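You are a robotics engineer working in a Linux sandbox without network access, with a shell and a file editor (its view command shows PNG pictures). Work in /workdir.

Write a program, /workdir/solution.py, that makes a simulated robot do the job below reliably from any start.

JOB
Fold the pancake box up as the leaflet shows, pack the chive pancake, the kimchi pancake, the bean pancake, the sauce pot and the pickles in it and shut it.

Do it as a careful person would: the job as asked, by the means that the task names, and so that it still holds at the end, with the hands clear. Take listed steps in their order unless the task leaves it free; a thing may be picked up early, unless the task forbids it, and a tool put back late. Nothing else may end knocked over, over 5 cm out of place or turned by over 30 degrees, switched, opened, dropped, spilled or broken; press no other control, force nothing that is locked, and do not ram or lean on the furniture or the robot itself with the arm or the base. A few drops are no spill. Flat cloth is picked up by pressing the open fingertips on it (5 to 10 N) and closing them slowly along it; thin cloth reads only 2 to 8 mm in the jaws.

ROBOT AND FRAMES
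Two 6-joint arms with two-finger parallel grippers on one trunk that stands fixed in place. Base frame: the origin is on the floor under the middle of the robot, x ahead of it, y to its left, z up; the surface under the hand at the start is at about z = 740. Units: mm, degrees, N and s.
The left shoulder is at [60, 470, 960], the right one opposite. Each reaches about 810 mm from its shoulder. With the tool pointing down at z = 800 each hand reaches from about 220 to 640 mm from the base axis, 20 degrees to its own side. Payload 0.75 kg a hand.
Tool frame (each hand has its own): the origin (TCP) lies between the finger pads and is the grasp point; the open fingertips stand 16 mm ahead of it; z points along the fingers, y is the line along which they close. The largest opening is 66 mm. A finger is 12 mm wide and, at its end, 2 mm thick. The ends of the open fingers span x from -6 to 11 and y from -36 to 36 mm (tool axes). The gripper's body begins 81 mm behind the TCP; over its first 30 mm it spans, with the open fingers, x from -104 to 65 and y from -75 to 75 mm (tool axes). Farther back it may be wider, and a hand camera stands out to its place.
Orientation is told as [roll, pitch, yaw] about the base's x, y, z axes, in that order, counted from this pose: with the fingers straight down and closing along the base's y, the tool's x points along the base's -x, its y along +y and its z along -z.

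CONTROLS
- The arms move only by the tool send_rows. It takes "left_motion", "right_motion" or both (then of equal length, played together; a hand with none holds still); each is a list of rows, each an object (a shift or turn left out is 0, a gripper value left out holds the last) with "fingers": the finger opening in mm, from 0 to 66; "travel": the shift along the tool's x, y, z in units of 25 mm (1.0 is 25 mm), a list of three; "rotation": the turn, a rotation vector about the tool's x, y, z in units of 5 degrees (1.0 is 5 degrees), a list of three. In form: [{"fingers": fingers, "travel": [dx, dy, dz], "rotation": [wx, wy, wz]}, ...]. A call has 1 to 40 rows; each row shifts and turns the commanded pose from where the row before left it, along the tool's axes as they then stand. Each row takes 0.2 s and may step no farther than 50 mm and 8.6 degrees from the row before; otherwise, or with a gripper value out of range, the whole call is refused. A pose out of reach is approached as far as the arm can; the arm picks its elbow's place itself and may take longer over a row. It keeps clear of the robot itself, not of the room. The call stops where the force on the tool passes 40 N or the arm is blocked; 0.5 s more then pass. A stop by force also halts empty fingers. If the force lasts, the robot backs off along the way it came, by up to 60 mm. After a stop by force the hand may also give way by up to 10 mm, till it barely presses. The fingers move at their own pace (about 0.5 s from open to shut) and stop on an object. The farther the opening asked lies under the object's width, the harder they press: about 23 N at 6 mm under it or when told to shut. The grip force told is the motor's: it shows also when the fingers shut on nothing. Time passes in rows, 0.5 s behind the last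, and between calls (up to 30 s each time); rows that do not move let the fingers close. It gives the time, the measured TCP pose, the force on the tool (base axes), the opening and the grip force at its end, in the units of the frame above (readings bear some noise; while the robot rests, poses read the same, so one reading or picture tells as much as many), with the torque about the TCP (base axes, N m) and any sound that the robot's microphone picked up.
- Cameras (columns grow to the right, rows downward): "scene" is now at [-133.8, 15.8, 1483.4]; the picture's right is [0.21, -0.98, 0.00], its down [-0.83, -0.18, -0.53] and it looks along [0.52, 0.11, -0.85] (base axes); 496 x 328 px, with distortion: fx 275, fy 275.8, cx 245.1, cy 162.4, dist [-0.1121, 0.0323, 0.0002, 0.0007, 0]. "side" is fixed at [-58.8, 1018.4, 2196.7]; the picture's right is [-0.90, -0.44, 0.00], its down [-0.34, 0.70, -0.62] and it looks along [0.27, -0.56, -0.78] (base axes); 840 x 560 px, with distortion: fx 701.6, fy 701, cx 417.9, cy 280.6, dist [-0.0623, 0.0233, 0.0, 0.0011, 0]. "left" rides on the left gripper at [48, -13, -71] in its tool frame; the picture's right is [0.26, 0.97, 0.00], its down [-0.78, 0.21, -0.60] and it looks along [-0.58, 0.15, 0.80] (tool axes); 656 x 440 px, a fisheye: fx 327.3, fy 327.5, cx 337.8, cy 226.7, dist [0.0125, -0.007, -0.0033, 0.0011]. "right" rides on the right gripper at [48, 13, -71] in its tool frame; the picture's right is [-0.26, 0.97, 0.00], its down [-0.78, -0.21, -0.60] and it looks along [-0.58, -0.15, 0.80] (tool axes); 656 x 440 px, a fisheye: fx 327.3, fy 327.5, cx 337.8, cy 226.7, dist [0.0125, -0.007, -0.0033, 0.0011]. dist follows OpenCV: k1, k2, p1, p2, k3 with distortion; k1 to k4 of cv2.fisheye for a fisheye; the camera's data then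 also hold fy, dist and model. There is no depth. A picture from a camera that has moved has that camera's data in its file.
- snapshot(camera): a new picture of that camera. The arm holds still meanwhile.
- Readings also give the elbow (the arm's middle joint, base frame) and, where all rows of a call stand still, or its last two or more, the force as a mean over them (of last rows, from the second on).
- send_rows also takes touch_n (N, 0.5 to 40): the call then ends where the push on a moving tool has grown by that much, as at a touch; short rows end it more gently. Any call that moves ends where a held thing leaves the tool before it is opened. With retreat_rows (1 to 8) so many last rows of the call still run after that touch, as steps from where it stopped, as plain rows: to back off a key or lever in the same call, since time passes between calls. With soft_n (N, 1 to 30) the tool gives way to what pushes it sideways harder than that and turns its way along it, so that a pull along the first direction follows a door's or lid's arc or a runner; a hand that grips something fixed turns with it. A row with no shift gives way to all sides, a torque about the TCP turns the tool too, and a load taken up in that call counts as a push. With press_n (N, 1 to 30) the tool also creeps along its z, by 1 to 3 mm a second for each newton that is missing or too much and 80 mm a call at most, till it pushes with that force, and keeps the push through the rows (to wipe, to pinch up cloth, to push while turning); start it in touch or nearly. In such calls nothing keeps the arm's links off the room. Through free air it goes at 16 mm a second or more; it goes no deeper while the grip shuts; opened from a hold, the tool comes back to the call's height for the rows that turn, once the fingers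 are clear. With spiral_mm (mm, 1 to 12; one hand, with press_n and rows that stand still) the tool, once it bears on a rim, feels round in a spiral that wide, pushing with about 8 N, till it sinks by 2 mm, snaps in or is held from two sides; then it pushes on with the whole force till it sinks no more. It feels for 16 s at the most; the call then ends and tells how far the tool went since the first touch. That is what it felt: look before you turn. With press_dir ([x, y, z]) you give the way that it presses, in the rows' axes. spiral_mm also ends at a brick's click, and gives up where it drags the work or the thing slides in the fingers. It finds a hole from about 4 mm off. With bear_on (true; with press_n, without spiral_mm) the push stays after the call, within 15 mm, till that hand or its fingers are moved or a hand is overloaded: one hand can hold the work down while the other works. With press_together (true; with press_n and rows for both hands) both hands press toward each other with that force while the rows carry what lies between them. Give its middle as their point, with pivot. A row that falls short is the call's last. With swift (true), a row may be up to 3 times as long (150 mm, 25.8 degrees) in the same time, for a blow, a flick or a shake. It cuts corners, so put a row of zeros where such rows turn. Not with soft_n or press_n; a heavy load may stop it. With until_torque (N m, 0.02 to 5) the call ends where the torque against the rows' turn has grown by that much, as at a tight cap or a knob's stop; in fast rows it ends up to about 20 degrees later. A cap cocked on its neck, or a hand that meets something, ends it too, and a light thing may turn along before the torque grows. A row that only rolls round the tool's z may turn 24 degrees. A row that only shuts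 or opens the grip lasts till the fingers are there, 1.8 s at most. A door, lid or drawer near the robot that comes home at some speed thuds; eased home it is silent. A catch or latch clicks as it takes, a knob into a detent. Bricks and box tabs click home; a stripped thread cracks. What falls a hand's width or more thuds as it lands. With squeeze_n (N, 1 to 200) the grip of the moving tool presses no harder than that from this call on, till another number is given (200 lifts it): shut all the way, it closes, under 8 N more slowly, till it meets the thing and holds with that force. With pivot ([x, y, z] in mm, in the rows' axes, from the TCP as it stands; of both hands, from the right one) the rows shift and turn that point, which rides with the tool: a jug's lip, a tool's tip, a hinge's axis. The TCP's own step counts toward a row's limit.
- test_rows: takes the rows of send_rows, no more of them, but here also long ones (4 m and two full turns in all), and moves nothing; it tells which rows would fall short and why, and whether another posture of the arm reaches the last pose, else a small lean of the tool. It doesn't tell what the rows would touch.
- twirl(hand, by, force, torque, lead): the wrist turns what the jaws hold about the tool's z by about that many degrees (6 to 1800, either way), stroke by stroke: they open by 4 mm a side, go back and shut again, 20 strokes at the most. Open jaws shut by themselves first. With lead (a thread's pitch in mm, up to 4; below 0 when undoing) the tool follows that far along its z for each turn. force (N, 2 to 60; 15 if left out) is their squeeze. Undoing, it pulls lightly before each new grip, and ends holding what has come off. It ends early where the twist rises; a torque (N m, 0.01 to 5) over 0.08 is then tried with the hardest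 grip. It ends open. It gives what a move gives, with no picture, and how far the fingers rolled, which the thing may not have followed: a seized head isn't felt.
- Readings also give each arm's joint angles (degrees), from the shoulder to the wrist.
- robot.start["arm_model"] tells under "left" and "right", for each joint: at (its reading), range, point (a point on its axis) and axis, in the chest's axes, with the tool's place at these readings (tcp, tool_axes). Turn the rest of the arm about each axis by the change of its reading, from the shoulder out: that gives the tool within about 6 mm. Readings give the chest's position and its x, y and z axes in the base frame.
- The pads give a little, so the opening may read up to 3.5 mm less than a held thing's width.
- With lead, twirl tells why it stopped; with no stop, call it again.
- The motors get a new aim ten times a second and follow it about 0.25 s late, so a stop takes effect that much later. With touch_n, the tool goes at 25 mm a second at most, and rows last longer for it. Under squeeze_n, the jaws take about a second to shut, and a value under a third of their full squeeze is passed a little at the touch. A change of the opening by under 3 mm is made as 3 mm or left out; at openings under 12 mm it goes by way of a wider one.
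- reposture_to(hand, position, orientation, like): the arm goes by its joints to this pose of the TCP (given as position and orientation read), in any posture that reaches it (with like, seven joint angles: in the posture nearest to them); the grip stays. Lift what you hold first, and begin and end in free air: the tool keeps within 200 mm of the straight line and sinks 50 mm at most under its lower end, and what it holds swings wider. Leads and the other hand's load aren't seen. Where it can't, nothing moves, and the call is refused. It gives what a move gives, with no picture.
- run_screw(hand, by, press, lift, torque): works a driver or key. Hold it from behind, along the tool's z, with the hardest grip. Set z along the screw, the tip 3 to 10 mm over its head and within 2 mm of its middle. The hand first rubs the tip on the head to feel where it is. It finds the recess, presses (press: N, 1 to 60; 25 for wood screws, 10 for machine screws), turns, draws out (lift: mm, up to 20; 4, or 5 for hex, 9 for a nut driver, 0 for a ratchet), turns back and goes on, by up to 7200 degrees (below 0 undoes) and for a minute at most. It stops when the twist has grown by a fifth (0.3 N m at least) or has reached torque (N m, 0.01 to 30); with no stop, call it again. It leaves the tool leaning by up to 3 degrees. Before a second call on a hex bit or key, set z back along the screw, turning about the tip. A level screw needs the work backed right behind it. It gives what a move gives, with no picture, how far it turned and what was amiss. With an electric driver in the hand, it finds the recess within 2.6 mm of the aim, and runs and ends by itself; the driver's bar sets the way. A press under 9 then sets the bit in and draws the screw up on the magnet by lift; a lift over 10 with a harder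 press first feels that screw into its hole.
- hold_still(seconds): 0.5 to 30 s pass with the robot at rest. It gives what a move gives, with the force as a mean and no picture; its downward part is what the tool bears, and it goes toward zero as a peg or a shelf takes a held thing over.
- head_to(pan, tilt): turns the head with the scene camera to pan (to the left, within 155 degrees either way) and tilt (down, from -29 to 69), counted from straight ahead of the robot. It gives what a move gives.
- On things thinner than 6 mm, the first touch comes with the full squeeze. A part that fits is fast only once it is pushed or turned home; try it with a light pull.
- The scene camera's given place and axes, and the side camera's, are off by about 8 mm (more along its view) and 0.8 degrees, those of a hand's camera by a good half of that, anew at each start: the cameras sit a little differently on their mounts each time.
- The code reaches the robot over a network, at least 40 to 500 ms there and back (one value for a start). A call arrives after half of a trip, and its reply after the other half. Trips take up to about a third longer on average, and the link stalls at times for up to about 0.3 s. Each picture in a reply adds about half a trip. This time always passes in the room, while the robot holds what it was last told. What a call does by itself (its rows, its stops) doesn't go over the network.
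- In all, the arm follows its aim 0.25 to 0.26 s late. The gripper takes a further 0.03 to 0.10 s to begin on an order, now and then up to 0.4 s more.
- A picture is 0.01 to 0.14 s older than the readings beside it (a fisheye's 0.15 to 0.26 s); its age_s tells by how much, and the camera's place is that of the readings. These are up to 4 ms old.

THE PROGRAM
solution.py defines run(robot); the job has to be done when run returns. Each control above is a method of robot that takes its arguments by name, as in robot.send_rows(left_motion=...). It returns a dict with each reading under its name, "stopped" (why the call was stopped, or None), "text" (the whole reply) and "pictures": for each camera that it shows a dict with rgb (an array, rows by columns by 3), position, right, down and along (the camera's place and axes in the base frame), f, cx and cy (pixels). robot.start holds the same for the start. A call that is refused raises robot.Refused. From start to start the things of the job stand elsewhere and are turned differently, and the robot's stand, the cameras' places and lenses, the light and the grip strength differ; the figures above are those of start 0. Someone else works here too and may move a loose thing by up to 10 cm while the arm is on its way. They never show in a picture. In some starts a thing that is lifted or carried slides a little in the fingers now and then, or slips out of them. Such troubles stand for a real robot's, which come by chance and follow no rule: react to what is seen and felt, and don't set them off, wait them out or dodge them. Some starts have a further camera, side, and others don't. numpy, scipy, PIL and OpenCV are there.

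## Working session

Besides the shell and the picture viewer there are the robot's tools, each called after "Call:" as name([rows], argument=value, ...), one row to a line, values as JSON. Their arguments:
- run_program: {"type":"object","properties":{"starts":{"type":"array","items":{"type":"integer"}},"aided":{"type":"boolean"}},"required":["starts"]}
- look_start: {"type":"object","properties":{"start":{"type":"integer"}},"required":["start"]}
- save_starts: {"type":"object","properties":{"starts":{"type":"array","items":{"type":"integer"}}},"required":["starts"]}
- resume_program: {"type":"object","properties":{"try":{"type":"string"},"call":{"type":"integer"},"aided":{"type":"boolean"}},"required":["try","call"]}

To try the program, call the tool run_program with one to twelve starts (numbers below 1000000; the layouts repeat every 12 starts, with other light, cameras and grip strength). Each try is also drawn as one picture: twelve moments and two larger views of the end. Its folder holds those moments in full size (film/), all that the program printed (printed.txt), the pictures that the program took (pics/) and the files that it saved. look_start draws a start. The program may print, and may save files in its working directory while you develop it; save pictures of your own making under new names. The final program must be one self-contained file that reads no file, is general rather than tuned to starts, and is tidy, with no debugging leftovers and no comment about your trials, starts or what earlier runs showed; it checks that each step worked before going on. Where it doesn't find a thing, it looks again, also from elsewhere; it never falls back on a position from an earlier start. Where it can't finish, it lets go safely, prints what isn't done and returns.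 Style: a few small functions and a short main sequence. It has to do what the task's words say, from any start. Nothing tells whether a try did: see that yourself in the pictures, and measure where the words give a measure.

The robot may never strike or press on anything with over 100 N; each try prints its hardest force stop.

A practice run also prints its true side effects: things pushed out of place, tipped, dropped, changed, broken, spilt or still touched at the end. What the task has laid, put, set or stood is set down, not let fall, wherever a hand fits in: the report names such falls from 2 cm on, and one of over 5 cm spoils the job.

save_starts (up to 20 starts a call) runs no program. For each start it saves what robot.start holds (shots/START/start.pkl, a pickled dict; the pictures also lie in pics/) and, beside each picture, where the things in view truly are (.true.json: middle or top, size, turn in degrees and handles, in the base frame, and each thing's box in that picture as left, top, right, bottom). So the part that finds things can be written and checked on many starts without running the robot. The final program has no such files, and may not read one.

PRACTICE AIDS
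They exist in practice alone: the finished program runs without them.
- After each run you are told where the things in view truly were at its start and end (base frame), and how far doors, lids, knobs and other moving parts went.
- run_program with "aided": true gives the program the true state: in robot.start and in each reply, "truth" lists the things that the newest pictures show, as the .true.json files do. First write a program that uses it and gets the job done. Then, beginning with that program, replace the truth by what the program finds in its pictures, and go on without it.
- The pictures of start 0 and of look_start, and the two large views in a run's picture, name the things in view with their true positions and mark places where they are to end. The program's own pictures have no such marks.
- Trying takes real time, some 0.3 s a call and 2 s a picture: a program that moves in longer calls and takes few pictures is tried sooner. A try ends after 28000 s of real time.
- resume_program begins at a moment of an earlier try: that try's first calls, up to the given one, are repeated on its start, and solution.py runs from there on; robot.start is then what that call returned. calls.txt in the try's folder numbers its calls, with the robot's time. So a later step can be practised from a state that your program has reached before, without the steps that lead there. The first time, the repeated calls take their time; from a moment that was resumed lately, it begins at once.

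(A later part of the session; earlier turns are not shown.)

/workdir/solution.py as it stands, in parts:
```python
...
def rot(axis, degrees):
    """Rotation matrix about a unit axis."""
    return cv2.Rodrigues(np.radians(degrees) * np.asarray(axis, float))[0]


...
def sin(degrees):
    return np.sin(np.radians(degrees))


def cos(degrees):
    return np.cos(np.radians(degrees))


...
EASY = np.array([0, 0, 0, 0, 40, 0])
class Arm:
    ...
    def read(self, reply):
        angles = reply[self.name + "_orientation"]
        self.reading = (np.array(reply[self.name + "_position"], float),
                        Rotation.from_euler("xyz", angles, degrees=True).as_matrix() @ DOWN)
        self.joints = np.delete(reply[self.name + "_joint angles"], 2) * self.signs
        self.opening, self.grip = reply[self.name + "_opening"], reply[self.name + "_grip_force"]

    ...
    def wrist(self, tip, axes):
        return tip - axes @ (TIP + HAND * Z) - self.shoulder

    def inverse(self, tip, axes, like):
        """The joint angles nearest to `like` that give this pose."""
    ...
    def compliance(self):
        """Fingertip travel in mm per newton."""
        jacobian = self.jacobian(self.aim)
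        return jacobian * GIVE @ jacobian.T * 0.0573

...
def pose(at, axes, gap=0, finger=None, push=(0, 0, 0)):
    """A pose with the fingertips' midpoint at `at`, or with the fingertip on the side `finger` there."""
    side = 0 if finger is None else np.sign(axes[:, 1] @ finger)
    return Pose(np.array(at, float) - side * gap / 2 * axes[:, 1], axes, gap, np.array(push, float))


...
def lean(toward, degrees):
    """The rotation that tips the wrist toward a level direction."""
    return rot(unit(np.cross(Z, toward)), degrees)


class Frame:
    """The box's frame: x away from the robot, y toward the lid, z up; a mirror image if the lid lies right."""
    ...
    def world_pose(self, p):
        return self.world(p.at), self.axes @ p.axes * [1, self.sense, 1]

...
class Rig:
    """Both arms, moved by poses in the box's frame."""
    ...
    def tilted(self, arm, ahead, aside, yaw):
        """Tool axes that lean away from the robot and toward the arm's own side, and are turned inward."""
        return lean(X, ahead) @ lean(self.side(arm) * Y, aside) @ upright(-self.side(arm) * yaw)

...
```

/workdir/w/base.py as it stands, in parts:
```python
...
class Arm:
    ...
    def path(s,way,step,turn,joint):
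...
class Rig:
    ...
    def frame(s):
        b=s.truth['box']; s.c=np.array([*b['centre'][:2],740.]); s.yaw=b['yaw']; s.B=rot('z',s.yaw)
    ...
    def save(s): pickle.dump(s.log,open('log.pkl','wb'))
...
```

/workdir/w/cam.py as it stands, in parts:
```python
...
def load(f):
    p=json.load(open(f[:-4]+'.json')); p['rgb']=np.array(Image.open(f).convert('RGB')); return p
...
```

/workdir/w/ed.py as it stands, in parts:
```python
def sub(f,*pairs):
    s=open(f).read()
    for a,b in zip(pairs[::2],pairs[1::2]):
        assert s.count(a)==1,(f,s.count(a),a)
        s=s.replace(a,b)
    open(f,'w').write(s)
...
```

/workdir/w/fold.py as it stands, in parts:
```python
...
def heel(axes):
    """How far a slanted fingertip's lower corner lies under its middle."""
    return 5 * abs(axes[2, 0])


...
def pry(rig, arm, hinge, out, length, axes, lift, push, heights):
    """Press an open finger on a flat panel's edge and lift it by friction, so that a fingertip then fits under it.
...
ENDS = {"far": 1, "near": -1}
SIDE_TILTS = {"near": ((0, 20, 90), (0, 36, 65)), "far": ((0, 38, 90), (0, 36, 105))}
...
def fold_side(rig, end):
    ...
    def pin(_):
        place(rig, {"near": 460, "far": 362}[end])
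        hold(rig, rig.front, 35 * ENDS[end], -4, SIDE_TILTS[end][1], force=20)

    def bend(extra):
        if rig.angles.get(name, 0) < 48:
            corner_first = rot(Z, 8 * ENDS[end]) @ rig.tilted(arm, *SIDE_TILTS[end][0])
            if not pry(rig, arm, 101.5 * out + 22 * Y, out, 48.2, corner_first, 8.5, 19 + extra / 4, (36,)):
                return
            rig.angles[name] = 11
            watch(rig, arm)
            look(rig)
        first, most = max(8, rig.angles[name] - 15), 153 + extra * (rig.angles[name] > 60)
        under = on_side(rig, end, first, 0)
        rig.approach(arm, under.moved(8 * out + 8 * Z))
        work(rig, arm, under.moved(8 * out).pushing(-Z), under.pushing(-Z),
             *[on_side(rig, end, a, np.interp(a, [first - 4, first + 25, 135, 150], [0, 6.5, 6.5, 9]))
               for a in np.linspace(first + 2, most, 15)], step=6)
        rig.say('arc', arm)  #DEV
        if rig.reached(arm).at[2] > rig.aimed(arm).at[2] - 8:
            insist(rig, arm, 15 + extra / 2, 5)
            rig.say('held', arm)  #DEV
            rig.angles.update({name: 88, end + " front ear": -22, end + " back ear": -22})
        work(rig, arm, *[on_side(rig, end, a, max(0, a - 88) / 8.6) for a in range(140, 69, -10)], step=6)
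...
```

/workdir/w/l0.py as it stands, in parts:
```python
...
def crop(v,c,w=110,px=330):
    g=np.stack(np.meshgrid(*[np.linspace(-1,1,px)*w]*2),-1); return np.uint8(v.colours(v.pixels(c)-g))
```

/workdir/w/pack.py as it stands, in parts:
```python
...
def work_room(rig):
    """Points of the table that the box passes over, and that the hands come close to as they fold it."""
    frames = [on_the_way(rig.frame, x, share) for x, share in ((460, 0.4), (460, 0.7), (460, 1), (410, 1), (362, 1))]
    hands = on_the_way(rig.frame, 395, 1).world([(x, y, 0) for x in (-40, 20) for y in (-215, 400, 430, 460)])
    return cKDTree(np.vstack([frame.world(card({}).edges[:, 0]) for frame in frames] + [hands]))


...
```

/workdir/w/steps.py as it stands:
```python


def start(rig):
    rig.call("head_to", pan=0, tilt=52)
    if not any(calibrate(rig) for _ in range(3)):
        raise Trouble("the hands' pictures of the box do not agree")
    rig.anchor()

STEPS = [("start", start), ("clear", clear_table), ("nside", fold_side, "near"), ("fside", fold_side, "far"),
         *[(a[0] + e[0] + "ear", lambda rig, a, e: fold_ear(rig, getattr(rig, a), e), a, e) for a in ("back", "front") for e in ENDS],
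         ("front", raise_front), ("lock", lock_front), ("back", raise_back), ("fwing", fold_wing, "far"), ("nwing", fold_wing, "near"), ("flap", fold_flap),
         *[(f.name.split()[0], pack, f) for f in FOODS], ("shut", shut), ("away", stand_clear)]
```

Call:
resume_program(try="074_start205", call=157)

```text
start 205: the program ran to its end; ended at 306 s after 4 calls; force stops 1, the hardest at 57 N; side effects: jeon box is still touched; picture: runs/075_start205/film.png
truly, at the start (base frame, mm): pancake box middle [412.0, 69.0, 741.0], turned 172.0 degrees; chive pancake middle [338.0, 377.0, 748.0], turned -147.0 degrees; pancake box inside top [411.0, 67.0, 743.0], turned 172.0 degrees; kimchi pancake middle [484.0, 425.0, 748.0], turned 104.0 degrees; bean pancake middle [608.0, 409.0, 748.0], turned -103.0 degrees; sauce pot middle [339.0, -385.0, 752.0], turned 118.0 degrees; pickles middle [462.0, -364.0, 752.0], turned -18.0 degrees; pancake box inner wall middle [437.0, 242.0, 741.0], turned to 0.0 degrees (shut 90.0, open 0.0); pancake box wall top middle [433.0, 215.0, 741.0], turned to -0.0 degrees (shut 90.0, open 0.0); pancake box front wall middle [429.0, 188.0, 741.0], turned to -0.0 degrees (shut 90.0, open 0.0); pancake box right front ear middle [305.0, 208.0, 741.0], turned to -0.0 degrees (shut 90.0, open 0.0); pancake box back wall middle [394.0, -51.0, 741.0], turned to -0.0 degrees (shut 90.0, open 0.0); pancake box right back ear middle [270.0, -32.0, 741.0], turned to 0.0 degrees (shut 90.0, open 0.0); pancake box lid middle [378.0, -165.0, 741.0], turned to 0.0 degrees (shut 90.0, open 0.0); pancake box right lid wing middle [262.0, -152.0, 741.0], turned to 0.0 degrees (shut 90.0, open 0.0); pancake box right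 side middle [287.0, 87.0, 741.0], turned to 0.0 degrees (shut 90.0, open 0.0)
truly, at the end (base frame, mm): pancake box middle [362.0, 8.0, 741.0], turned 177.0 degrees; chive pancake middle [338.0, 377.0, 748.0], turned -147.0 degrees; pancake box inside top [362.0, 7.0, 743.0], turned 177.0 degrees; kimchi pancake middle [484.0, 425.0, 748.0], turned 104.0 degrees; bean pancake middle [608.0, 409.0, 748.0], turned -103.0 degrees; sauce pot middle [390.0, -505.0, 752.0], turned 89.0 degrees; pickles middle [484.0, -421.0, 752.0], turned -18.0 degrees; pancake box left side middle [487.0, 2.0, 742.0], turned to 2.1 degrees (shut 90.0, open 0.0); pancake box front wall middle [368.0, 129.0, 742.0], turned to 0.1 degrees (shut 90.0, open 0.0); pancake box left back ear middle [481.0, -118.0, 742.0], turned to 0.0 degrees (shut 90.0, open 0.0); pancake box back wall middle [355.0, -112.0, 741.0], turned to 0.0 degrees (shut 90.0, open 0.0); pancake box left front ear middle [493.0, 124.0, 742.0], turned to 0.0 degrees (shut 90.0, open 0.0); pancake box wall top middle [369.0, 156.0, 742.0], turned to -0.0 degrees (shut 90.0, open 0.0); pancake box right side middle [260.0, 14.0, 766.0], turned to 88.7 degrees (shut 90.0, open 0.0); pancake box inner wall middle [371.0, 183.0, 742.0], turned to -0.0 degrees (shut 90.0, open 0.0); pancake box right front ear middle [254.0, 134.0, 765.0], turned to -24.3 degrees (shut 90.0, open 0.0)
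truly, parts that move: pancake box inner wall turns from 90 (shut) to 0 (open) degrees: 0 at the start, 0 to 0 on the way, -0 at the end; pancake box wall top turns from 90 (shut) to 0 (open) degrees: -0 at the start, -0 to -0 on the way, -0 at the end; pancake box front wall turns from 90 (shut) to 0 (open) degrees: -0 at the start, -0 to 0.1 on the way, 0.1 at the end; pancake box right front ear turns from 90 (shut) to 0 (open) degrees: -0 at the start, -48.3 to -0 on the way, -24.3 at the end; pancake box back wall turns from 90 (shut) to 0 (open) degrees: -0 at the start, -0 to -0 on the way, 0 at the end; pancake box right back ear turns from 90 (shut) to 0 (open) degrees: 0 at the start, -48.3 to 0 on the way, -24.4 at the end; pancake box lid turns from 90 (shut) to 0 (open) degrees: 0 at the start, 0 to 0 on the way, 0 at the end; pancake box right lid wing turns from 90 (shut) to 0 (open) degrees: 0 at the start, 0 to 0.1 on the way, 0.1 at the end
t: 305.8
left_position: [404.8, 18.1, 759.3]
left_orientation: [10.4, -33.9, -106.3]
left_force: [-0.8, 1.0, 4.8]
left_moment: [0.07, -0.06, -0.01]
left_opening: 0.0
left_grip_force: 25.5
left_joint angles: [44.7, 46.1, 0.0, 86.3, 51.0, 30.6, -99.5]
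left_elbow: [243.0, 289.1, 1125.1]
right_position: [440.6, 2.3, 783.4]
right_orientation: [29.8, -31.7, 68.0]
right_force: [6.7, 6.1, -2.5]
right_moment: [-0.03, 0.16, 0.11]
right_opening: 66.1
right_grip_force: 0.1
right_joint angles: [38.7, 60.1, 0.0, 54.9, 47.4, 63.2, -59.8]
right_elbow: [286.0, -289.2, 1058.0]
left joints allow a turn about the tool's z of: [70.0, -270.0]
right joints allow a turn about the tool's z of: [230.0, -110.0]
chest position: [-0.1, 0.0, 960.0]
chest axes: [[1.0, 0.0, 0.0001], [0.0, 1.0, -0.0001], [-0.0001, 0.0001, 1.0]]
head pan, tilt: [0.0, 52.0]
stops so far: 1, the hardest at 57 N
stopped in row 13 (right hand): the force on the tool passed its limit at 57 N (the readings are from after the stop) (hand on the other arm); the commanded pose is now the measured one
```

```bash
cd /workdir && cp w/bak60/final_v3.py solution.py && d=$(ls -d runs/075*) && cat $d/printed.txt | cut -c1-400 | head -30; ls $d/pics
```

```text
t: 305.8
left_position: [404.8, 18.1, 759.3]
left_orientation: [10.4, -33.9, -106.3]
left_force: [-0.8, 1.0, 4.8]
left_moment: [0.07, -0.06, -0.01]
left_opening: 0.0
left_grip_force: 25.5
left_joint angles: [44.7, 46.1, 0.0, 86.3, 51.0, 30.6, -99.5]
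left_elbow: [243.0, 289.1, 1125.1]
right_position: [440.6, 2.3, 783.4]
right_orientation: [29.8, -31.7, 68.0]
right_force: [6.7, 6.1, -2.5]
right_moment: [-0.03, 0.16, 0.11]
right_opening: 66.1
right_grip_force: 0.1
right_joint angles: [38.7, 60.1, 0.0, 54.9, 47.4, 63.2, -59.8]
right_elbow: [286.0, -289.2, 1058.0]
left joints allow a turn about the tool's z of: [70.0, -270.0]
right joints allow a turn about the tool's z of: [230.0, -110.0]
chest position: [-0.1, 0.0, 960.0]
chest axes: [[1.0, 0.0, 0.0001], [0.0, 1.0, -0.0001], [-0.0001, 0.0001, 1.0]]
head pan, tilt: [0.0, 52.0]
stops so far: 1, the hardest at 57 N
stopped in row 13 (right hand): the force on the tool passed its limit at 57 N (the readings are from after the stop) (hand on the other arm); the commanded pose is now the measured one
190_scene.json
190_scene.png
191_left.json
191_left.png
192_right.json
192_right.png
193_side.json
193_side.png
```

```bash
cd /workdir && python3 - <<'EOF'
from PIL import Image
p='runs/075_start205/pics/'
W=Image.new('RGB',(1200,800))
W.paste(Image.open(p+'190_scene.png').crop((170,110,320,210)).resize((600,400),Image.LANCZOS).point(lambda v:min(255,int(255*(v/255)**0.6))),(0,0))
s=Image.open(p+'193_side.png'); W.paste(s.crop((400,250,595,380)).resize((600,400),Image.LANCZOS).point(lambda v:min(255,int(255*(v/255)**0.6))),(600,0))
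W.paste(Image.open(p+'191_left.png').resize((600,400)).point(lambda v:min(255,int(255*(v/255)**0.6))),(0,400))
W.paste(Image.open(p+'192_right.png').resize((600,400)).point(lambda v:min(255,int(255*(v/255)**0.6))),(600,400))
import json,numpy as np
j=json.load(open(p+'193_side.json')); v=np.array([j['right'],j['down'],j['along']])@(np.array([430,10,800])-j['position']); u=j['cx']+j['f']*v[0]/v[2]; w=j['cy']+j['f']*v[1]/v[2]
W.paste(s.crop((int(u-90),int(w-60),int(u+90),int(w+60))).resize((600,400),Image.LANCZOS).point(lambda v:min(255,int(255*(v/255)**0.6))),(600,0))
W.save('w/a.png')
EOF
```

```text
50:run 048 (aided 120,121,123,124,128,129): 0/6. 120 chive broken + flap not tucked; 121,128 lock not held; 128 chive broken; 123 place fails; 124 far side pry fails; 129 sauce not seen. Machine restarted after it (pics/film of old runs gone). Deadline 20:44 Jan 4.
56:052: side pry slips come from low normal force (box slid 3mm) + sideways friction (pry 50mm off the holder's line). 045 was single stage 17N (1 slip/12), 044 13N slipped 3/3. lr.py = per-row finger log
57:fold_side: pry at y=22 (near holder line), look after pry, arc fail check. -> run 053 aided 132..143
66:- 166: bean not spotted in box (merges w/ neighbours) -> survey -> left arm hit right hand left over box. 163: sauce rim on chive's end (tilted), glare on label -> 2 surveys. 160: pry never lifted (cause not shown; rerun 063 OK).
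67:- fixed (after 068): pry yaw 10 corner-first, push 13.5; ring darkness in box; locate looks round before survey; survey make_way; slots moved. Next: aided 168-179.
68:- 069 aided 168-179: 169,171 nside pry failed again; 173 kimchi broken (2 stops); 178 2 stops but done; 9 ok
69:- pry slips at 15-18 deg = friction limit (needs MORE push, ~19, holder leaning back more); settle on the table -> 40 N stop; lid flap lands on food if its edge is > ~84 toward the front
```

View /workdir/w/a.png

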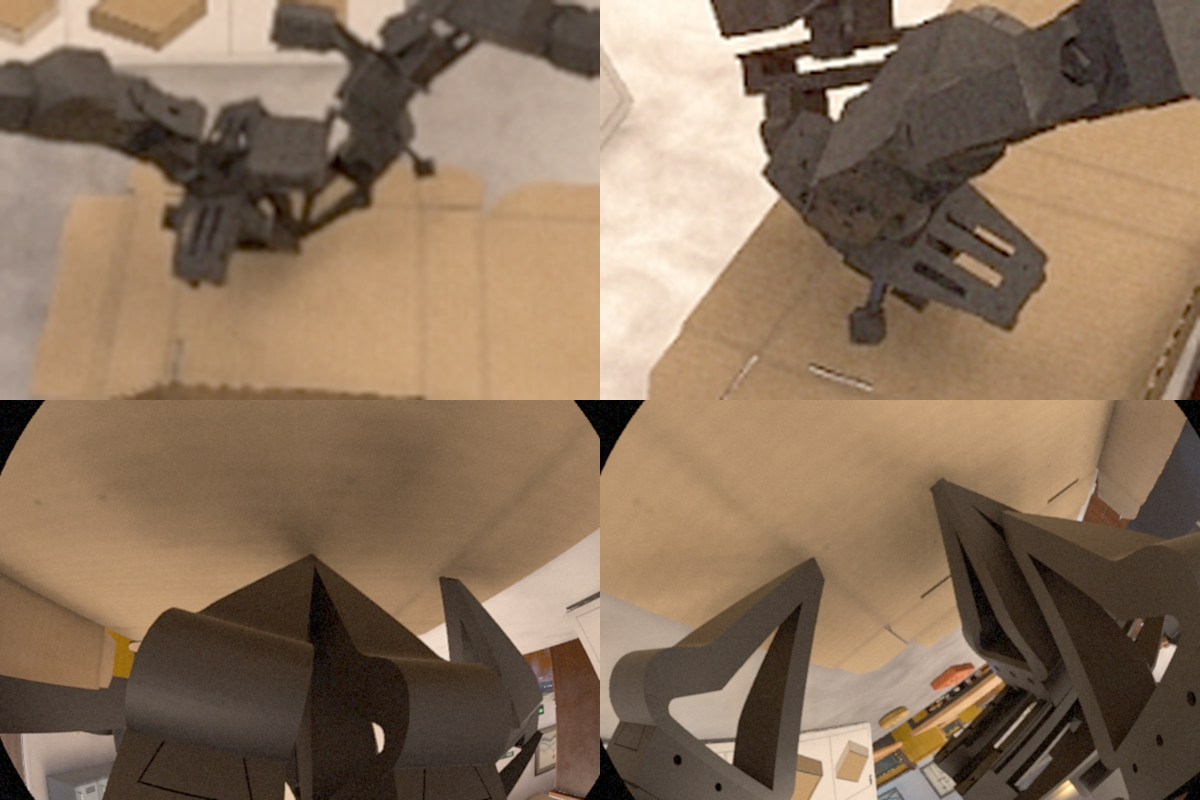

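```bash
cd /workdir/w && cat > t40.py <<'EOF'
import sys; sys.path.insert(0,'bak60')
from final_v3 import *
import pickle,glob
st=pickle.load(open(sorted(glob.glob('../shots/*/start.pkl'))[0],'rb'))
class R: start=st
rig=Rig(R)
for end,x in (("far",362),("far",350),("near",460)):
  rig.frame=Frame([x,0],-Y); arm=rig.back; out=ENDS[end]*X
  axes=rot(Z,8*ENDS[end])@rig.tilted(arm,*SIDE_TILTS[end][0]); hinge=101.5*out+22*Y; r=47.2
  for gap in (66,36):
    s=''
    for reach,z,slope in ((r+7,10,10),(r,0,12),(r*cos(18),r*sin(18),18),(r*cos(36),r*sin(36),24),(r+7,r*sin(12),20)):
        p=pose(hinge+reach*out+(z+heel(axes))*Z, lean(out,slope)@axes,gap,out)
        tip,ax=rig.frame.world_pose(p); q=arm.inverse(tip,ax,EASY); arm.aim=q
        shot=rig.frame.axes.T@arm.compliance()@rig.frame.axes@(-19*out+2*Z)
        s+=f' | {np.linalg.norm(arm.wrist(tip,ax)):.0f} q3={q[2]:.0f}'
        if slope==18: sh=np.round(shot)
    print(end,x,gap,s,'shot',sh)
EOF
OMP_NUM_THREADS=1 python3 t40.py; grep -n "def pry" -A16 fold.py | cut -c1-170; cat nl.sh; for d in ../runs/073_start* ../runs/074_start*; do echo -n "$(basename $d | cut -c10-):"; awk '{c=($4=="snapshot")?"S":($4=="hold_still")?"h":($4=="reposture_to")?"R":"."; printf "%s",c}' $d/calls.txt | python3 -c "
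import sys,re
s=sys.stdin.read(); a=s.find('h'); a=s.rfind('SS',0,a); b=[m.start() for m in re.finditer(r'S\.{3,5}h',s)][0]
print(re.sub(r'\.+',lambda m:str(len(m.group())),s[a:b]))"; done
```

```text
far 362 66  | 545 q3=63 | 545 q3=63 | 558 q3=57 | 567 q3=52 | 571 q3=50 shot [-56. -35.  -7.]
far 362 36  | 556 q3=58 | 556 q3=58 | 568 q3=52 | 578 q3=46 | 581 q3=44 shot [-55. -36.  -7.]
far 350 66  | 536 q3=67 | 536 q3=67 | 548 q3=62 | 558 q3=57 | 561 q3=56 shot [-56. -33.  -7.]
far 350 36  | 546 q3=63 | 546 q3=63 | 559 q3=57 | 568 q3=52 | 572 q3=50 shot [-55. -35.  -7.]
near 460 66  | 458 q3=93 | 458 q3=93 | 447 q3=96 | 440 q3=98 | 439 q3=98 shot [51. 15. 14.]
near 460 36  | 448 q3=96 | 448 q3=96 | 438 q3=99 | 432 q3=100 | 431 q3=101 shot [49. 14. 13.]
99:def pry(rig, arm, hinge, out, length, axes, lift, push, heights):
100-    """Press an open finger on a flat panel's edge and lift it by friction, so that a fingertip then fits under it.
101-    Tells whether the finger stayed on the panel."""
102-    def finger(reach, z, slope, inward=0, upward=0):
103-        return pose(hinge + reach * out + (z + heel(axes)) * Z, lean(out, slope) @ axes, 66, out, upward * Z - inward * out)
104-    r = length - 1
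105-    rig.approach(arm, finger(r + 7, 10, 10))
106-    for top in heights:
107-        work(rig, arm, finger(r + 6, 0, 10, 0, -3), finger(r, 0, 10, 0.4 * push, -3), finger(r, 0, 12, push, -2), step=2)
108-        rig.say('in', arm)  #DEV
109-        work(rig, arm, *[finger(r * cos(a), r * sin(a), 12 + a / 3, push, lift * min(a / 18, 1) - push * sin(a))
110-                         for a in np.linspace(0, top, 7)[1:]], step=5, wait=3)
111-        rig.say('lift', arm)  #DEV
112-        stayed = (rig.aimed(arm).at - rig.reached(arm).at) @ out < 2 * push
113-        work(rig, arm, finger(r * cos(0.7 * top), r * sin(0.7 * top), 12 + top / 4.5, 0.6 * push),
114-             *[finger(reach, r * sin(top / 3), 12 + top / 4.5) for reach in (r, r + 7)], step=5)
115-    return stayed
for d in ../runs/0$1_start*; do echo -n "${d##*start}: "; awk '/== fside/{exit} {print}' $d/notes.txt | grep -E " lift e|look.*side=|STOP" | head -12 | sed 's/ P [^ ]* F [^ ]*//;s/ g[0-9]*//;s/^[0-9]* //;s/look\[[0-9]*\]//;s/ [a-z]* [a-z]* ear=[-0-9/]*//g;s/ side//g;s/stopped in.*//' | tr '\n' '|'; echo; done
192:SS6S10S8h3S8SS6SS6S10S9h3S8SS6
193:SS6S9S8h3S8SS6SS4S10S10h3S8SS3
194:SS6S10S7h3S8SS6SS3S10S9h3S8SS6
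195:SS6S7S7h3S8SS6SS6S7S6h3S8SS6
196:SS6S9S8h3S8SS6SS6S10S9h3S8SS5
197:SS6S10S7h3S8SS6SS6S10S9h3S8SS3
198:SS4S7
199:SS3S10S8h3S8SS6SS3S10S8h3S8SS5
200:SS6S9S8h3S8SS6SS5S8S7h3S8SS6
201:SS5S8S8h3S8SS6SS5S10S9h3S8SS6
202:SS6S10
203:SS6S9S8h3S8SS6SS6S10S7h3S8h3S9h3S9h3S8SS6
204:SS6S7S8h3S8SS6SS4S10S6h3S8SS6
205:SS3S10S8h3S8SS6SS4S12RR1SS6SS6S9S10h3S8SS6
206:SS6S10S10S7h3S8SS6SS6S10S10h3S8SS6
207:SS4S10
208:SS6S10S7h3S8SS6SS4S9S9h3S8SS6
209:SS3S8S9h3S8SS6SS6S10S9h3S8SS4
210:SS3S10S8h3S8SS6SS6S10S9h3S8SS6
211:SS4S10S8h3S8SS6SS6S10S7h3S8SS3
212:SS6S10S8h3S8SS6SS6S10S9h3S8SS6
213:SS6S10S7h3S8SS6SS6S10S10h3S8SS6
214:SS3S10S7h3S8SS6SS6S10S7h3S8SS6
215:SS5S10S7h3S8SS6SS6S8S10h3S8SS6
```

```bash
cd /workdir/w && mkdir -p bak74 && cp core.py rig.py box.py see.py eyes.py fold.py pack.py main.py bak74/ && python3 - <<'EOF'
from ed import sub
sub('fold.py','def pry(rig, arm, hinge, out, length, axes, lift, push, heights):','def pry(rig, arm, hinge, out, length, axes, lift, push, heights, gap=66):')
sub('fold.py','lean(out, slope) @ axes, 66, out,','lean(out, slope) @ axes, gap, out,')
sub('fold.py','''            if not pry(rig, arm, 101.5 * out + 22 * Y, out, 48.2, corner_first, 8.5, 19 + extra / 4, (36,)):''',
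'''            gap = {"near": 66, "far": 34}[end]  # a hand that slips off the far side springs toward the other hand
            if not pry(rig, arm, 101.5 * out + 22 * Y, out, 48.2, corner_first, 8.5, 19 + extra / 4, (36,), gap):''')
sub('fold.py','"far": 362}','"far": 355}')
sub('pack.py','(362, 1)','(355, 1)')
EOF
diff bak74/fold.py fold.py | grep '^>' | cut -c1-150; python3 mk.py steps.py until=fside
```

```text
> def pry(rig, arm, hinge, out, length, axes, lift, push, heights, gap=66):
>         return pose(hinge + reach * out + (z + heel(axes)) * Z, lean(out, slope) @ axes, gap, out, upward * Z - inward * out)
>         place(rig, {"near": 460, "far": 355}[end])
>             gap = {"near": 66, "far": 34}[end]  # a hand that slips off the far side springs toward the other hand
>             if not pry(rig, arm, 101.5 * out + 22 * Y, out, 48.2, corner_first, 8.5, 19 + extra / 4, (36,), gap):
```

Call:
run_program(starts=[205,185,178,203,124,169], aided=true)

```text
start 205: the program ran to its end; ended at 495 s after 227 calls; force stops 0; side effects: none; picture: runs/076_start205/film.png
truly, at the start (base frame, mm): pancake box middle [412.0, 69.0, 741.0], turned 172.0 degrees; chive pancake middle [338.0, 377.0, 748.0], turned -147.0 degrees; pancake box inside top [411.0, 67.0, 743.0], turned 172.0 degrees; kimchi pancake middle [484.0, 425.0, 748.0], turned 104.0 degrees; bean pancake middle [608.0, 409.0, 748.0], turned -103.0 degrees; sauce pot middle [339.0, -385.0, 752.0], turned 118.0 degrees; pickles middle [462.0, -364.0, 752.0], turned -18.0 degrees; pancake box inner wall middle [437.0, 242.0, 741.0], turned to 0.0 degrees (shut 90.0, open 0.0); pancake box wall top middle [433.0, 215.0, 741.0], turned to -0.0 degrees (shut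 90.0, open 0.0); pancake box front wall middle [429.0, 188.0, 741.0], turned to -0.0 degrees (shut 90.0, open 0.0); pancake box right front ear middle [305.0, 208.0, 741.0], turned to -0.0 degrees (shut 90.0, open 0.0); pancake box back wall middle [394.0, -51.0, 741.0], turned to -0.0 degrees (shut 90.0, open 0.0); pancake box right back ear middle [270.0, -32.0, 741.0], turned to 0.0 degrees (shut 90.0, open 0.0); pancake box lid middle [378.0, -165.0, 741.0], turned to 0.0 degrees (shut 90.0, open 0.0); pancake box right lid wing middle [262.0, -152.0, 741.0], turned to 0.0 degrees (shut 90.0, open 0.0); pancake box right side middle [287.0, 87.0, 741.0], turned to 0.0 degrees (shut 90.0, open 0.0)
truly, at the end (base frame, mm): pancake box middle [346.0, 13.0, 742.0], turned 175.0 degrees; chive pancake middle [338.0, 377.0, 748.0], turned -147.0 degrees; pancake box inside top [345.0, 12.0, 743.0], turned 175.0 degrees; kimchi pancake middle [484.0, 425.0, 748.0], turned 104.0 degrees; bean pancake middle [608.0, 409.0, 748.0], turned -103.0 degrees; sauce pot middle [392.0, -507.0, 752.0], turned 88.0 degrees; pickles middle [485.0, -422.0, 752.0], turned -18.0 degrees; pancake box left side middle [450.0, 4.0, 765.0], turned to 81.2 degrees (shut 90.0, open 0.0); pancake box front wall middle [357.0, 133.0, 742.0], turned to 0.0 degrees (shut 90.0, open 0.0); pancake box left front ear middle [462.0, 125.0, 765.0], turned to -1.0 degrees (shut 90.0, open 0.0); pancake box wall top middle [359.0, 161.0, 742.0], turned to -0.0 degrees (shut 90.0, open 0.0); pancake box right side middle [244.0, 23.0, 766.0], turned to 88.3 degrees (shut 90.0, open 0.0); pancake box inner wall middle [362.0, 188.0, 742.0], turned to -0.0 degrees (shut 90.0, open 0.0); pancake box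 left back ear middle [440.0, -116.0, 765.0], turned to -1.0 degrees (shut 90.0, open 0.0); pancake box back wall middle [334.0, -107.0, 742.0], turned to -0.0 degrees (shut 90.0, open 0.0); pancake box right front ear middle [243.0, 143.0, 765.0], turned to -22.9 degrees (shut 90.0, open 0.0)
truly, parts that move: pancake box inner wall turns from 90 (shut) to 0 (open) degrees: 0 at the start, 0 to 0 on the way, -0 at the end; pancake box wall top turns from 90 (shut) to 0 (open) degrees: -0 at the start, -0 to -0 on the way, -0 at the end; pancake box front wall turns from 90 (shut) to 0 (open) degrees: -0 at the start, -0 to 0.1 on the way, 0 at the end; pancake box right front ear turns from 90 (shut) to 0 (open) degrees: -0 at the start, -46.2 to -0 on the way, -22.9 at the end; pancake box back wall turns from 90 (shut) to 0 (open) degrees: -0 at the start, -0 to -0 on the way, -0 at the end; pancake box right back ear turns from 90 (shut) to 0 (open) degrees: 0 at the start, -46.2 to 0 on the way, -22.8 at the end; pancake box lid turns from 90 (shut) to 0 (open) degrees: 0 at the start, 0 to 0 on the way, -0 at the end; pancake box right lid wing turns from 90 (shut) to 0 (open) degrees: 0 at the start, 0 to 0.1 on the way, 0.1 at the end
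fside TROUBLE the box's far side does not stay folded

start 185: the program ran to its end; ended at 394 s after 190 calls; force stops 0; side effects: jeon box is still touched; picture: runs/076_start185/film.png
truly, at the start (base frame, mm): pancake box middle [456.0, 66.0, 741.0], turned 172.0 degrees; chive pancake middle [299.0, 294.0, 748.0], turned -92.0 degrees; pancake box inside top [456.0, 64.0, 743.0], turned 172.0 degrees; kimchi pancake middle [375.0, 423.0, 748.0], turned 53.0 degrees; bean pancake middle [636.0, 299.0, 748.0], turned -131.0 degrees; sauce pot middle [422.0, -376.0, 752.0], turned -51.0 degrees; pickles middle [496.0, -473.0, 752.0], turned -131.0 degrees; pancake box right front ear middle [350.0, 205.0, 741.0], turned to -0.0 degrees (shut 90.0, open 0.0); pancake box right side middle [332.0, 84.0, 741.0], turned to 0.0 degrees (shut 90.0, open 0.0); pancake box front wall middle [474.0, 185.0, 741.0], turned to -0.0 degrees (shut 90.0, open 0.0); pancake box wall top middle [478.0, 212.0, 741.0], turned to -0.0 degrees (shut 90.0, open 0.0); pancake box right back ear middle [314.0, -35.0, 741.0], turned to 0.0 degrees (shut 90.0, open 0.0); pancake box right lid wing middle [306.0, -154.0, 741.0], turned to 0.0 degrees (shut 90.0, open 0.0); pancake box inner wall middle [482.0, 239.0, 741.0], turned to 0.0 degrees (shut 90.0, open 0.0); pancake box back wall middle [438.0, -54.0, 741.0], turned to -0.0 degrees (shut 90.0, open 0.0); pancake box lid middle [421.0, -168.0, 741.0], turned to 0.0 degrees (shut 90.0, open 0.0)
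truly, at the end (base frame, mm): pancake box middle [346.0, 2.0, 741.0], turned 175.0 degrees; chive pancake middle [299.0, 294.0, 748.0], turned -92.0 degrees; pancake box inside top [346.0, 1.0, 743.0], turned 175.0 degrees; kimchi pancake middle [375.0, 423.0, 748.0], turned 53.0 degrees; bean pancake middle [636.0, 299.0, 748.0], turned -131.0 degrees; sauce pot middle [380.0, -516.0, 752.0], turned -78.0 degrees; pickles middle [496.0, -473.0, 752.0], turned -131.0 degrees; pancake box left side middle [446.0, -6.0, 766.0], turned to 92.2 degrees (shut 90.0, open 0.0); pancake box front wall middle [355.0, 123.0, 742.0], turned to 0.0 degrees (shut 90.0, open 0.0); pancake box left front ear middle [472.0, 110.0, 766.0], turned to -35.4 degrees (shut 90.0, open 0.0); pancake box back wall middle [336.0, -118.0, 741.0], turned to 0.0 degrees (shut 90.0, open 0.0); pancake box right side middle [246.0, 10.0, 766.0], turned to 92.2 degrees (shut 90.0, open 0.0); pancake box wall top middle [358.0, 150.0, 742.0], turned to -0.0 degrees (shut 90.0, open 0.0); pancake box left back ear middle [452.0, -122.0, 766.0], turned to -34.1 degrees (shut 90.0, open 0.0); pancake box inner wall middle [360.0, 177.0, 742.0], turned to -0.0 degrees (shut 90.0, open 0.0); pancake box right back ear middle [220.0, -103.0, 766.0], turned to -37.0 degrees (shut 90.0, open 0.0)
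truly, parts that move: pancake box right front ear turns from 90 (shut) to 0 (open) degrees: -0 at the start, -68.3 to -0 on the way, -37 at the end; pancake box right side turns from 90 (shut) to 0 (open) degrees: 0 at the start, 0 to 157.6 on the way, 92.2 at the end; pancake box front wall turns from 90 (shut) to 0 (open) degrees: -0 at the start, -0 to 0.1 on the way, 0 at the end; pancake box wall top turns from 90 (shut) to 0 (open) degrees: -0 at the start, -0 to -0 on the way, -0 at the end; pancake box right back ear turns from 90 (shut) to 0 (open) degrees: 0 at the start, -68.2 to 0 on the way, -37 at the end; pancake box right lid wing turns from 90 (shut) to 0 (open) degrees: 0 at the start, 0 to 0.1 on the way, 0.1 at the end; pancake box inner wall turns from 90 (shut) to 0 (open) degrees: 0 at the start, 0 to 0 on the way, -0 at the end; pancake box back wall turns from 90 (shut) to 0 (open) degrees: -0 at the start, -0 to -0 on the way, 0 at the end

start 178: the program ran to its end; ended at 455 s after 208 calls; force stops 0; side effects: jeon box is still touched; picture: runs/076_start178/film.png
truly, at the start (base frame, mm): pancake box middle [453.0, -8.0, 741.0], turned 16.0 degrees; chive pancake middle [312.0, 405.0, 748.0], turned -102.0 degrees; pancake box inside top [452.0, -6.0, 743.0], turned 16.0 degrees; kimchi pancake middle [444.0, 514.0, 748.0], turned 45.0 degrees; bean pancake middle [661.0, 292.0, 748.0], turned -160.0 degrees; sauce pot middle [323.0, -331.0, 752.0], turned 71.0 degrees; pickles middle [537.0, -418.0, 752.0], turned 75.0 degrees; pancake box lid middle [389.0, 220.0, 741.0], turned to 0.0 degrees (shut 90.0, open 0.0); pancake box left lid wing middle [276.0, 191.0, 741.0], turned to 0.0 degrees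 (shut 90.0, open 0.0); pancake box left side middle [332.0, -42.0, 741.0], turned to 0.0 degrees (shut 90.0, open 0.0); pancake box lid flap middle [359.0, 327.0, 741.0], turned to 0.0 degrees (shut 90.0, open 0.0); pancake box left front ear middle [365.0, -160.0, 741.0], turned to -0.0 degrees (shut 90.0, open 0.0); pancake box back wall middle [420.0, 108.0, 741.0], turned to -0.0 degrees (shut 90.0, open 0.0); pancake box right lid wing middle [499.0, 254.0, 741.0], turned to 0.0 degrees (shut 90.0, open 0.0); pancake box left back ear middle [299.0, 74.0, 741.0], turned to 0.0 degrees (shut 90.0, open 0.0); pancake box front wall middle [485.0, -124.0, 741.0], turned to -0.0 degrees (shut 90.0, open 0.0)
truly, at the end (base frame, mm): pancake box middle [355.0, -5.0, 741.0], turned 4.0 degrees; chive pancake middle [319.0, 479.0, 748.0], turned -103.0 degrees; pancake box inside top [355.0, -4.0, 743.0], turned 4.0 degrees; kimchi pancake middle [464.0, 533.0, 748.0], turned 10.0 degrees; bean pancake middle [661.0, 292.0, 748.0], turned -160.0 degrees; sauce pot middle [323.0, -331.0, 752.0], turned 71.0 degrees; pickles middle [537.0, -418.0, 752.0], turned 75.0 degrees; pancake box right side middle [455.0, 1.0, 766.0], turned to 93.9 degrees (shut 90.0, open 0.0); pancake box front wall middle [363.0, -126.0, 742.0], turned to 0.0 degrees (shut 90.0, open 0.0); pancake box right front ear middle [481.0, -113.0, 767.0], turned to -39.3 degrees (shut 90.0, open 0.0); pancake box back wall middle [347.0, 115.0, 741.0], turned to 0.0 degrees (shut 90.0, open 0.0); pancake box left side middle [254.0, -12.0, 766.0], turned to 90.8 degrees (shut 90.0, open 0.0); pancake box wall top middle [365.0, -153.0, 742.0], turned to -0.0 degrees (shut 90.0, open 0.0); pancake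 box right back ear middle [463.0, 117.0, 767.0], turned to -37.1 degrees (shut 90.0, open 0.0); pancake box inner wall middle [367.0, -180.0, 742.0], turned to -0.0 degrees (shut 90.0, open 0.0); pancake box left back ear middle [231.0, 102.0, 766.0], turned to -33.5 degrees (shut 90.0, open 0.0)
truly, parts that move: pancake box lid turns from 90 (shut) to 0 (open) degrees: 0 at the start, 0 to 0 on the way, 0 at the end; pancake box left lid wing turns from 90 (shut) to 0 (open) degrees: 0 at the start, 0 to 0.1 on the way, 0.1 at the end; pancake box left side turns from 90 (shut) to 0 (open) degrees: 0 at the start, 0 to 156.2 on the way, 90.8 at the end; pancake box lid flap turns from 90 (shut) to 0 (open) degrees: 0 at the start, 0 to 0 on the way, 0 at the end; pancake box left front ear turns from 90 (shut) to 0 (open) degrees: -0 at the start, -63.6 to -0 on the way, -33.6 at the end; pancake box back wall turns from 90 (shut) to 0 (open) degrees: -0 at the start, -0 to -0 on the way, 0 at the end; pancake box right lid wing turns from 90 (shut) to 0 (open) degrees: 0 at the start, 0 to 0.1 on the way, 0.1 at the end; pancake box left back ear turns from 90 (shut) to 0 (open) degrees: 0 at the start, -63.6 to 0 on the way, -33.5 at the end

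start 203: the program ran to its end; ended at 466 s after 202 calls; force stops 2, the hardest at 40 N; side effects: none; picture: runs/076_start203/film.png
truly, at the start (base frame, mm): pancake box middle [420.0, 123.0, 741.0], turned 157.0 degrees; chive pancake middle [607.0, 339.0, 748.0], turned -64.0 degrees; pancake box inside top [419.0, 121.0, 743.0], turned 157.0 degrees; kimchi pancake middle [329.0, 409.0, 748.0], turned 156.0 degrees; bean pancake middle [408.0, 524.0, 748.0], turned 130.0 degrees; sauce pot middle [317.0, -290.0, 752.0], turned -12.0 degrees; pickles middle [447.0, -356.0, 752.0], turned -110.0 degrees; pancake box inner wall middle [487.0, 284.0, 741.0], turned to 0.0 degrees (shut 90.0, open 0.0); pancake box wall top middle [477.0, 260.0, 741.0], turned to -0.0 degrees (shut 90.0, open 0.0); pancake box front wall middle [466.0, 234.0, 741.0], turned to -0.0 degrees (shut 90.0, open 0.0); pancake box right front ear middle [351.0, 284.0, 741.0], turned to -0.0 degrees (shut 90.0, open 0.0); pancake box left front ear middle [583.0, 188.0, 741.0], turned to -0.0 degrees (shut 90.0, open 0.0); pancake box right side middle [304.0, 171.0, 741.0], turned to 0.0 degrees (shut 90.0, open 0.0); pancake box right lid wing middle [221.0, -54.0, 741.0], turned to 0.0 degrees (shut 90.0, open 0.0); pancake box lid middle [329.0, -95.0, 741.0], turned to 0.0 degrees (shut 90.0, open 0.0); pancake box right back ear middle [258.0, 60.0, 741.0], turned to 0.0 degrees (shut 90.0, open 0.0)
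truly, at the end (base frame, mm): pancake box middle [352.0, 25.0, 742.0], turned 175.0 degrees; chive pancake middle [607.0, 339.0, 748.0], turned -64.0 degrees; pancake box inside top [352.0, 24.0, 743.0], turned 175.0 degrees; kimchi pancake middle [329.0, 409.0, 748.0], turned 156.0 degrees; bean pancake middle [408.0, 524.0, 748.0], turned 130.0 degrees; sauce pot middle [475.0, -438.0, 752.0], turned -43.0 degrees; pickles middle [556.0, -421.0, 752.0], turned -120.0 degrees; pancake box left side middle [478.0, 15.0, 742.0], turned to 0.0 degrees (shut 90.0, open 0.0); pancake box left back ear middle [467.0, -105.0, 742.0], turned to 0.2 degrees (shut 90.0, open 0.0); pancake box left front ear middle [488.0, 137.0, 742.0], turned to 0.1 degrees (shut 90.0, open 0.0); pancake box front wall middle [362.0, 146.0, 742.0], turned to 0.1 degrees (shut 90.0, open 0.0); pancake box wall top middle [365.0, 173.0, 742.0], turned to -0.0 degrees (shut 90.0, open 0.0); pancake box inner wall middle [367.0, 200.0, 742.0], turned to -0.0 degrees (shut 90.0, open 0.0); pancake box back wall middle [342.0, -95.0, 741.0], turned to -0.0 degrees (shut 90.0, open 0.0); pancake box right side middle [252.0, 34.0, 766.0], turned to 91.3 degrees (shut 90.0, open 0.0); pancake box left lid wing middle [448.0, -223.0, 742.0], turned to 0.1 degrees (shut 90.0, open 0.0)
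truly, parts that move: pancake box inner wall turns from 90 (shut) to 0 (open) degrees: 0 at the start, 0 to 0 on the way, -0 at the end; pancake box wall top turns from 90 (shut) to 0 (open) degrees: -0 at the start, -0 to -0 on the way, -0 at the end; pancake box front wall turns from 90 (shut) to 0 (open) degrees: -0 at the start, -0 to 0.1 on the way, 0.1 at the end; pancake box right front ear turns from 90 (shut) to 0 (open) degrees: -0 at the start, -63.5 to -0 on the way, -33.8 at the end; pancake box left front ear turns from 90 (shut) to 0 (open) degrees: -0 at the start, -0 to 0.1 on the way, 0.1 at the end; pancake box right side turns from 90 (shut) to 0 (open) degrees: 0 at the start, 0 to 156.1 on the way, 91.3 at the end; pancake box right lid wing turns from 90 (shut) to 0 (open) degrees: 0 at the start, 0 to 0.1 on the way, 0.1 at the end; pancake box lid turns from 90 (shut) to 0 (open) degrees: 0 at the start, 0 to 0 on the way, 0 at the end
fside TROUBLE stopped in row 5 (right hand): the force on the tool passed its limit at 40 N (the readings are from after the stop); the commanded pose is now the measured one

start 124: the program ran to its end; ended at 442 s after 200 calls; force stops 1, the hardest at 40 N; side effects: jeon box is still touched; picture: runs/076_start124/film.png
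truly, at the start (base frame, mm): pancake box middle [432.0, 58.0, 741.0], turned 158.0 degrees; chive pancake middle [303.0, 392.0, 748.0], turned -132.0 degrees; pancake box inside top [432.0, 57.0, 743.0], turned 158.0 degrees; kimchi pancake middle [638.0, 428.0, 748.0], turned 130.0 degrees; bean pancake middle [585.0, 309.0, 748.0], turned 130.0 degrees; sauce pot middle [565.0, -389.0, 752.0], turned -25.0 degrees; pickles middle [435.0, -371.0, 752.0], turned -60.0 degrees; pancake box right front ear middle [361.0, 219.0, 741.0], turned to -0.0 degrees (shut 90.0, open 0.0); pancake box front wall middle [477.0, 170.0, 741.0], turned to -0.0 degrees (shut 90.0, open 0.0); pancake box wall top middle [488.0, 196.0, 741.0], turned to -0.0 degrees (shut 90.0, open 0.0); pancake box inner wall middle [498.0, 221.0, 741.0], turned to 0.0 degrees (shut 90.0, open 0.0); pancake box right side middle [316.0, 105.0, 741.0], turned to 0.0 degrees (shut 90.0, open 0.0); pancake box left front ear middle [594.0, 125.0, 741.0], turned to -0.0 degrees (shut 90.0, open 0.0); pancake box right back ear middle [271.0, -7.0, 741.0], turned to 0.0 degrees (shut 90.0, open 0.0); pancake box left side middle [549.0, 11.0, 741.0], turned to 0.0 degrees (shut 90.0, open 0.0); pancake box back wall middle [388.0, -54.0, 741.0], turned to -0.0 degrees (shut 90.0, open 0.0)
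truly, at the end (base frame, mm): pancake box middle [344.0, 4.0, 741.0], turned 178.0 degrees; chive pancake middle [303.0, 392.0, 748.0], turned -132.0 degrees; pancake box inside top [344.0, 3.0, 743.0], turned 178.0 degrees; kimchi pancake middle [638.0, 428.0, 748.0], turned 130.0 degrees; bean pancake middle [585.0, 309.0, 748.0], turned 130.0 degrees; sauce pot middle [580.0, -406.0, 752.0], turned -26.0 degrees; pickles middle [477.0, -425.0, 752.0], turned -60.0 degrees; pancake box left side middle [444.0, 1.0, 766.0], turned to 93.8 degrees (shut 90.0, open 0.0); pancake box front wall middle [349.0, 125.0, 742.0], turned to 0.0 degrees (shut 90.0, open 0.0); pancake box left front ear middle [467.0, 116.0, 767.0], turned to -39.7 degrees (shut 90.0, open 0.0); pancake box back wall middle [340.0, -116.0, 741.0], turned to 0.0 degrees (shut 90.0, open 0.0); pancake box right side middle [243.0, 8.0, 766.0], turned to 90.6 degrees (shut 90.0, open 0.0); pancake box wall top middle [350.0, 153.0, 742.0], turned to -0.0 degrees (shut 90.0, open 0.0); pancake box left back ear middle [456.0, -114.0, 766.0], turned to -37.5 degrees (shut 90.0, open 0.0); pancake box inner wall middle [351.0, 179.0, 742.0], turned to -0.0 degrees (shut 90.0, open 0.0); pancake box right back ear middle [224.0, -107.0, 766.0], turned to -32.4 degrees (shut 90.0, open 0.0)
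truly, parts that move: pancake box right front ear turns from 90 (shut) to 0 (open) degrees: -0 at the start, -61.6 to -0 on the way, -32.4 at the end; pancake box front wall turns from 90 (shut) to 0 (open) degrees: -0 at the start, -0 to 0.1 on the way, 0 at the end; pancake box wall top turns from 90 (shut) to 0 (open) degrees: -0 at the start, -0 to -0 on the way, -0 at the end; pancake box inner wall turns from 90 (shut) to 0 (open) degrees: 0 at the start, 0 to 0 on the way, -0 at the end; pancake box right side turns from 90 (shut) to 0 (open) degrees: 0 at the start, 0 to 155.6 on the way, 90.6 at the end; pancake box left front ear turns from 90 (shut) to 0 (open) degrees: -0 at the start, -72.3 to -0 on the way, -39.7 at the end; pancake box right back ear turns from 90 (shut) to 0 (open) degrees: 0 at the start, -61.6 to 0 on the way, -32.4 at the end; pancake box left side turns from 90 (shut) to 0 (open) degrees: 0 at the start, 0 to 158.9 on the way, 93.8 at the end

start 169: the program ran to its end; ended at 403 s after 193 calls; force stops 1, the hardest at 40 N; side effects: jeon box is still touched; picture: runs/076_start169/film.png
truly, at the start (base frame, mm): pancake box middle [412.0, 68.0, 741.0], turned 172.0 degrees; chive pancake middle [338.0, 377.0, 748.0], turned -147.0 degrees; pancake box inside top [412.0, 67.0, 743.0], turned 172.0 degrees; kimchi pancake middle [484.0, 424.0, 748.0], turned 104.0 degrees; bean pancake middle [608.0, 409.0, 748.0], turned -103.0 degrees; sauce pot middle [339.0, -385.0, 752.0], turned 118.0 degrees; pickles middle [462.0, -364.0, 752.0], turned -18.0 degrees; pancake box wall top middle [433.0, 215.0, 741.0], turned to -0.0 degrees (shut 90.0, open 0.0); pancake box inner wall middle [437.0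, 242.0, 741.0], turned to 0.0 degrees (shut 90.0, open 0.0); pancake box front wall middle [429.0, 188.0, 741.0], turned to -0.0 degrees (shut 90.0, open 0.0); pancake box right front ear middle [305.0, 208.0, 741.0], turned to -0.0 degrees (shut 90.0, open 0.0); pancake box right side middle [287.0, 87.0, 741.0], turned to 0.0 degrees (shut 90.0, open 0.0); pancake box left front ear middle [554.0, 171.0, 741.0], turned to -0.0 degrees (shut 90.0, open 0.0); pancake box right back ear middle [270.0, -32.0, 741.0], turned to 0.0 degrees (shut 90.0, open 0.0); pancake box right lid wing middle [262.0, -152.0, 741.0], turned to 0.0 degrees (shut 90.0, open 0.0); pancake box back wall middle [394.0, -51.0, 741.0], turned to -0.0 degrees (shut 90.0, open 0.0)
truly, at the end (base frame, mm): pancake box middle [347.0, 8.0, 741.0], turned 178.0 degrees; chive pancake middle [338.0, 377.0, 748.0], turned -147.0 degrees; pancake box inside top [347.0, 6.0, 743.0], turned 178.0 degrees; kimchi pancake middle [484.0, 424.0, 748.0], turned 104.0 degrees; bean pancake middle [608.0, 409.0, 748.0], turned -103.0 degrees; sauce pot middle [357.0, -515.0, 752.0], turned 92.0 degrees; pickles middle [486.0, -421.0, 752.0], turned -18.0 degrees; pancake box left side middle [447.0, 4.0, 766.0], turned to 93.2 degrees (shut 90.0, open 0.0); pancake box front wall middle [351.0, 128.0, 742.0], turned to 0.1 degrees (shut 90.0, open 0.0); pancake box left front ear middle [470.0, 119.0, 767.0], turned to -38.8 degrees (shut 90.0, open 0.0); pancake box back wall middle [342.0, -113.0, 741.0], turned to 0.0 degrees (shut 90.0, open 0.0); pancake box right side middle [245.0, 11.0, 766.0], turned to 89.4 degrees (shut 90.0, open 0.0); pancake box left back ear middle [459.0, -111.0, 766.0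], turned to -37.6 degrees (shut 90.0, open 0.0); pancake box wall top middle [352.0, 156.0, 742.0], turned to -0.0 degrees (shut 90.0, open 0.0); pancake box inner wall middle [353.0, 183.0, 742.0], turned to -0.0 degrees (shut 90.0, open 0.0); pancake box right back ear middle [229.0, -105.0, 765.0], turned to -27.0 degrees (shut 90.0, open 0.0)
truly, parts that move: pancake box wall top turns from 90 (shut) to 0 (open) degrees: -0 at the start, -0 to -0 on the way, -0 at the end; pancake box inner wall turns from 90 (shut) to 0 (open) degrees: 0 at the start, 0 to 0 on the way, -0 at the end; pancake box front wall turns from 90 (shut) to 0 (open) degrees: -0 at the start, -0 to 0.2 on the way, 0.1 at the end; pancake box right front ear turns from 90 (shut) to 0 (open) degrees: -0 at the start, -52.9 to -0 on the way, -27 at the end; pancake box right side turns from 90 (shut) to 0 (open) degrees: 0 at the start, 0 to 152.9 on the way, 89.4 at the end; pancake box left front ear turns from 90 (shut) to 0 (open) degrees: -0 at the start, -71.7 to -0 on the way, -38.8 at the end; pancake box right back ear turns from 90 (shut) to 0 (open) degrees: 0 at the start, -52.8 to 0 on the way, -27 at the end; pancake box right lid wing turns from 90 (shut) to 0 (open) degrees: 0 at the start, 0 to 0.1 on the way, 0.1 at the end
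```

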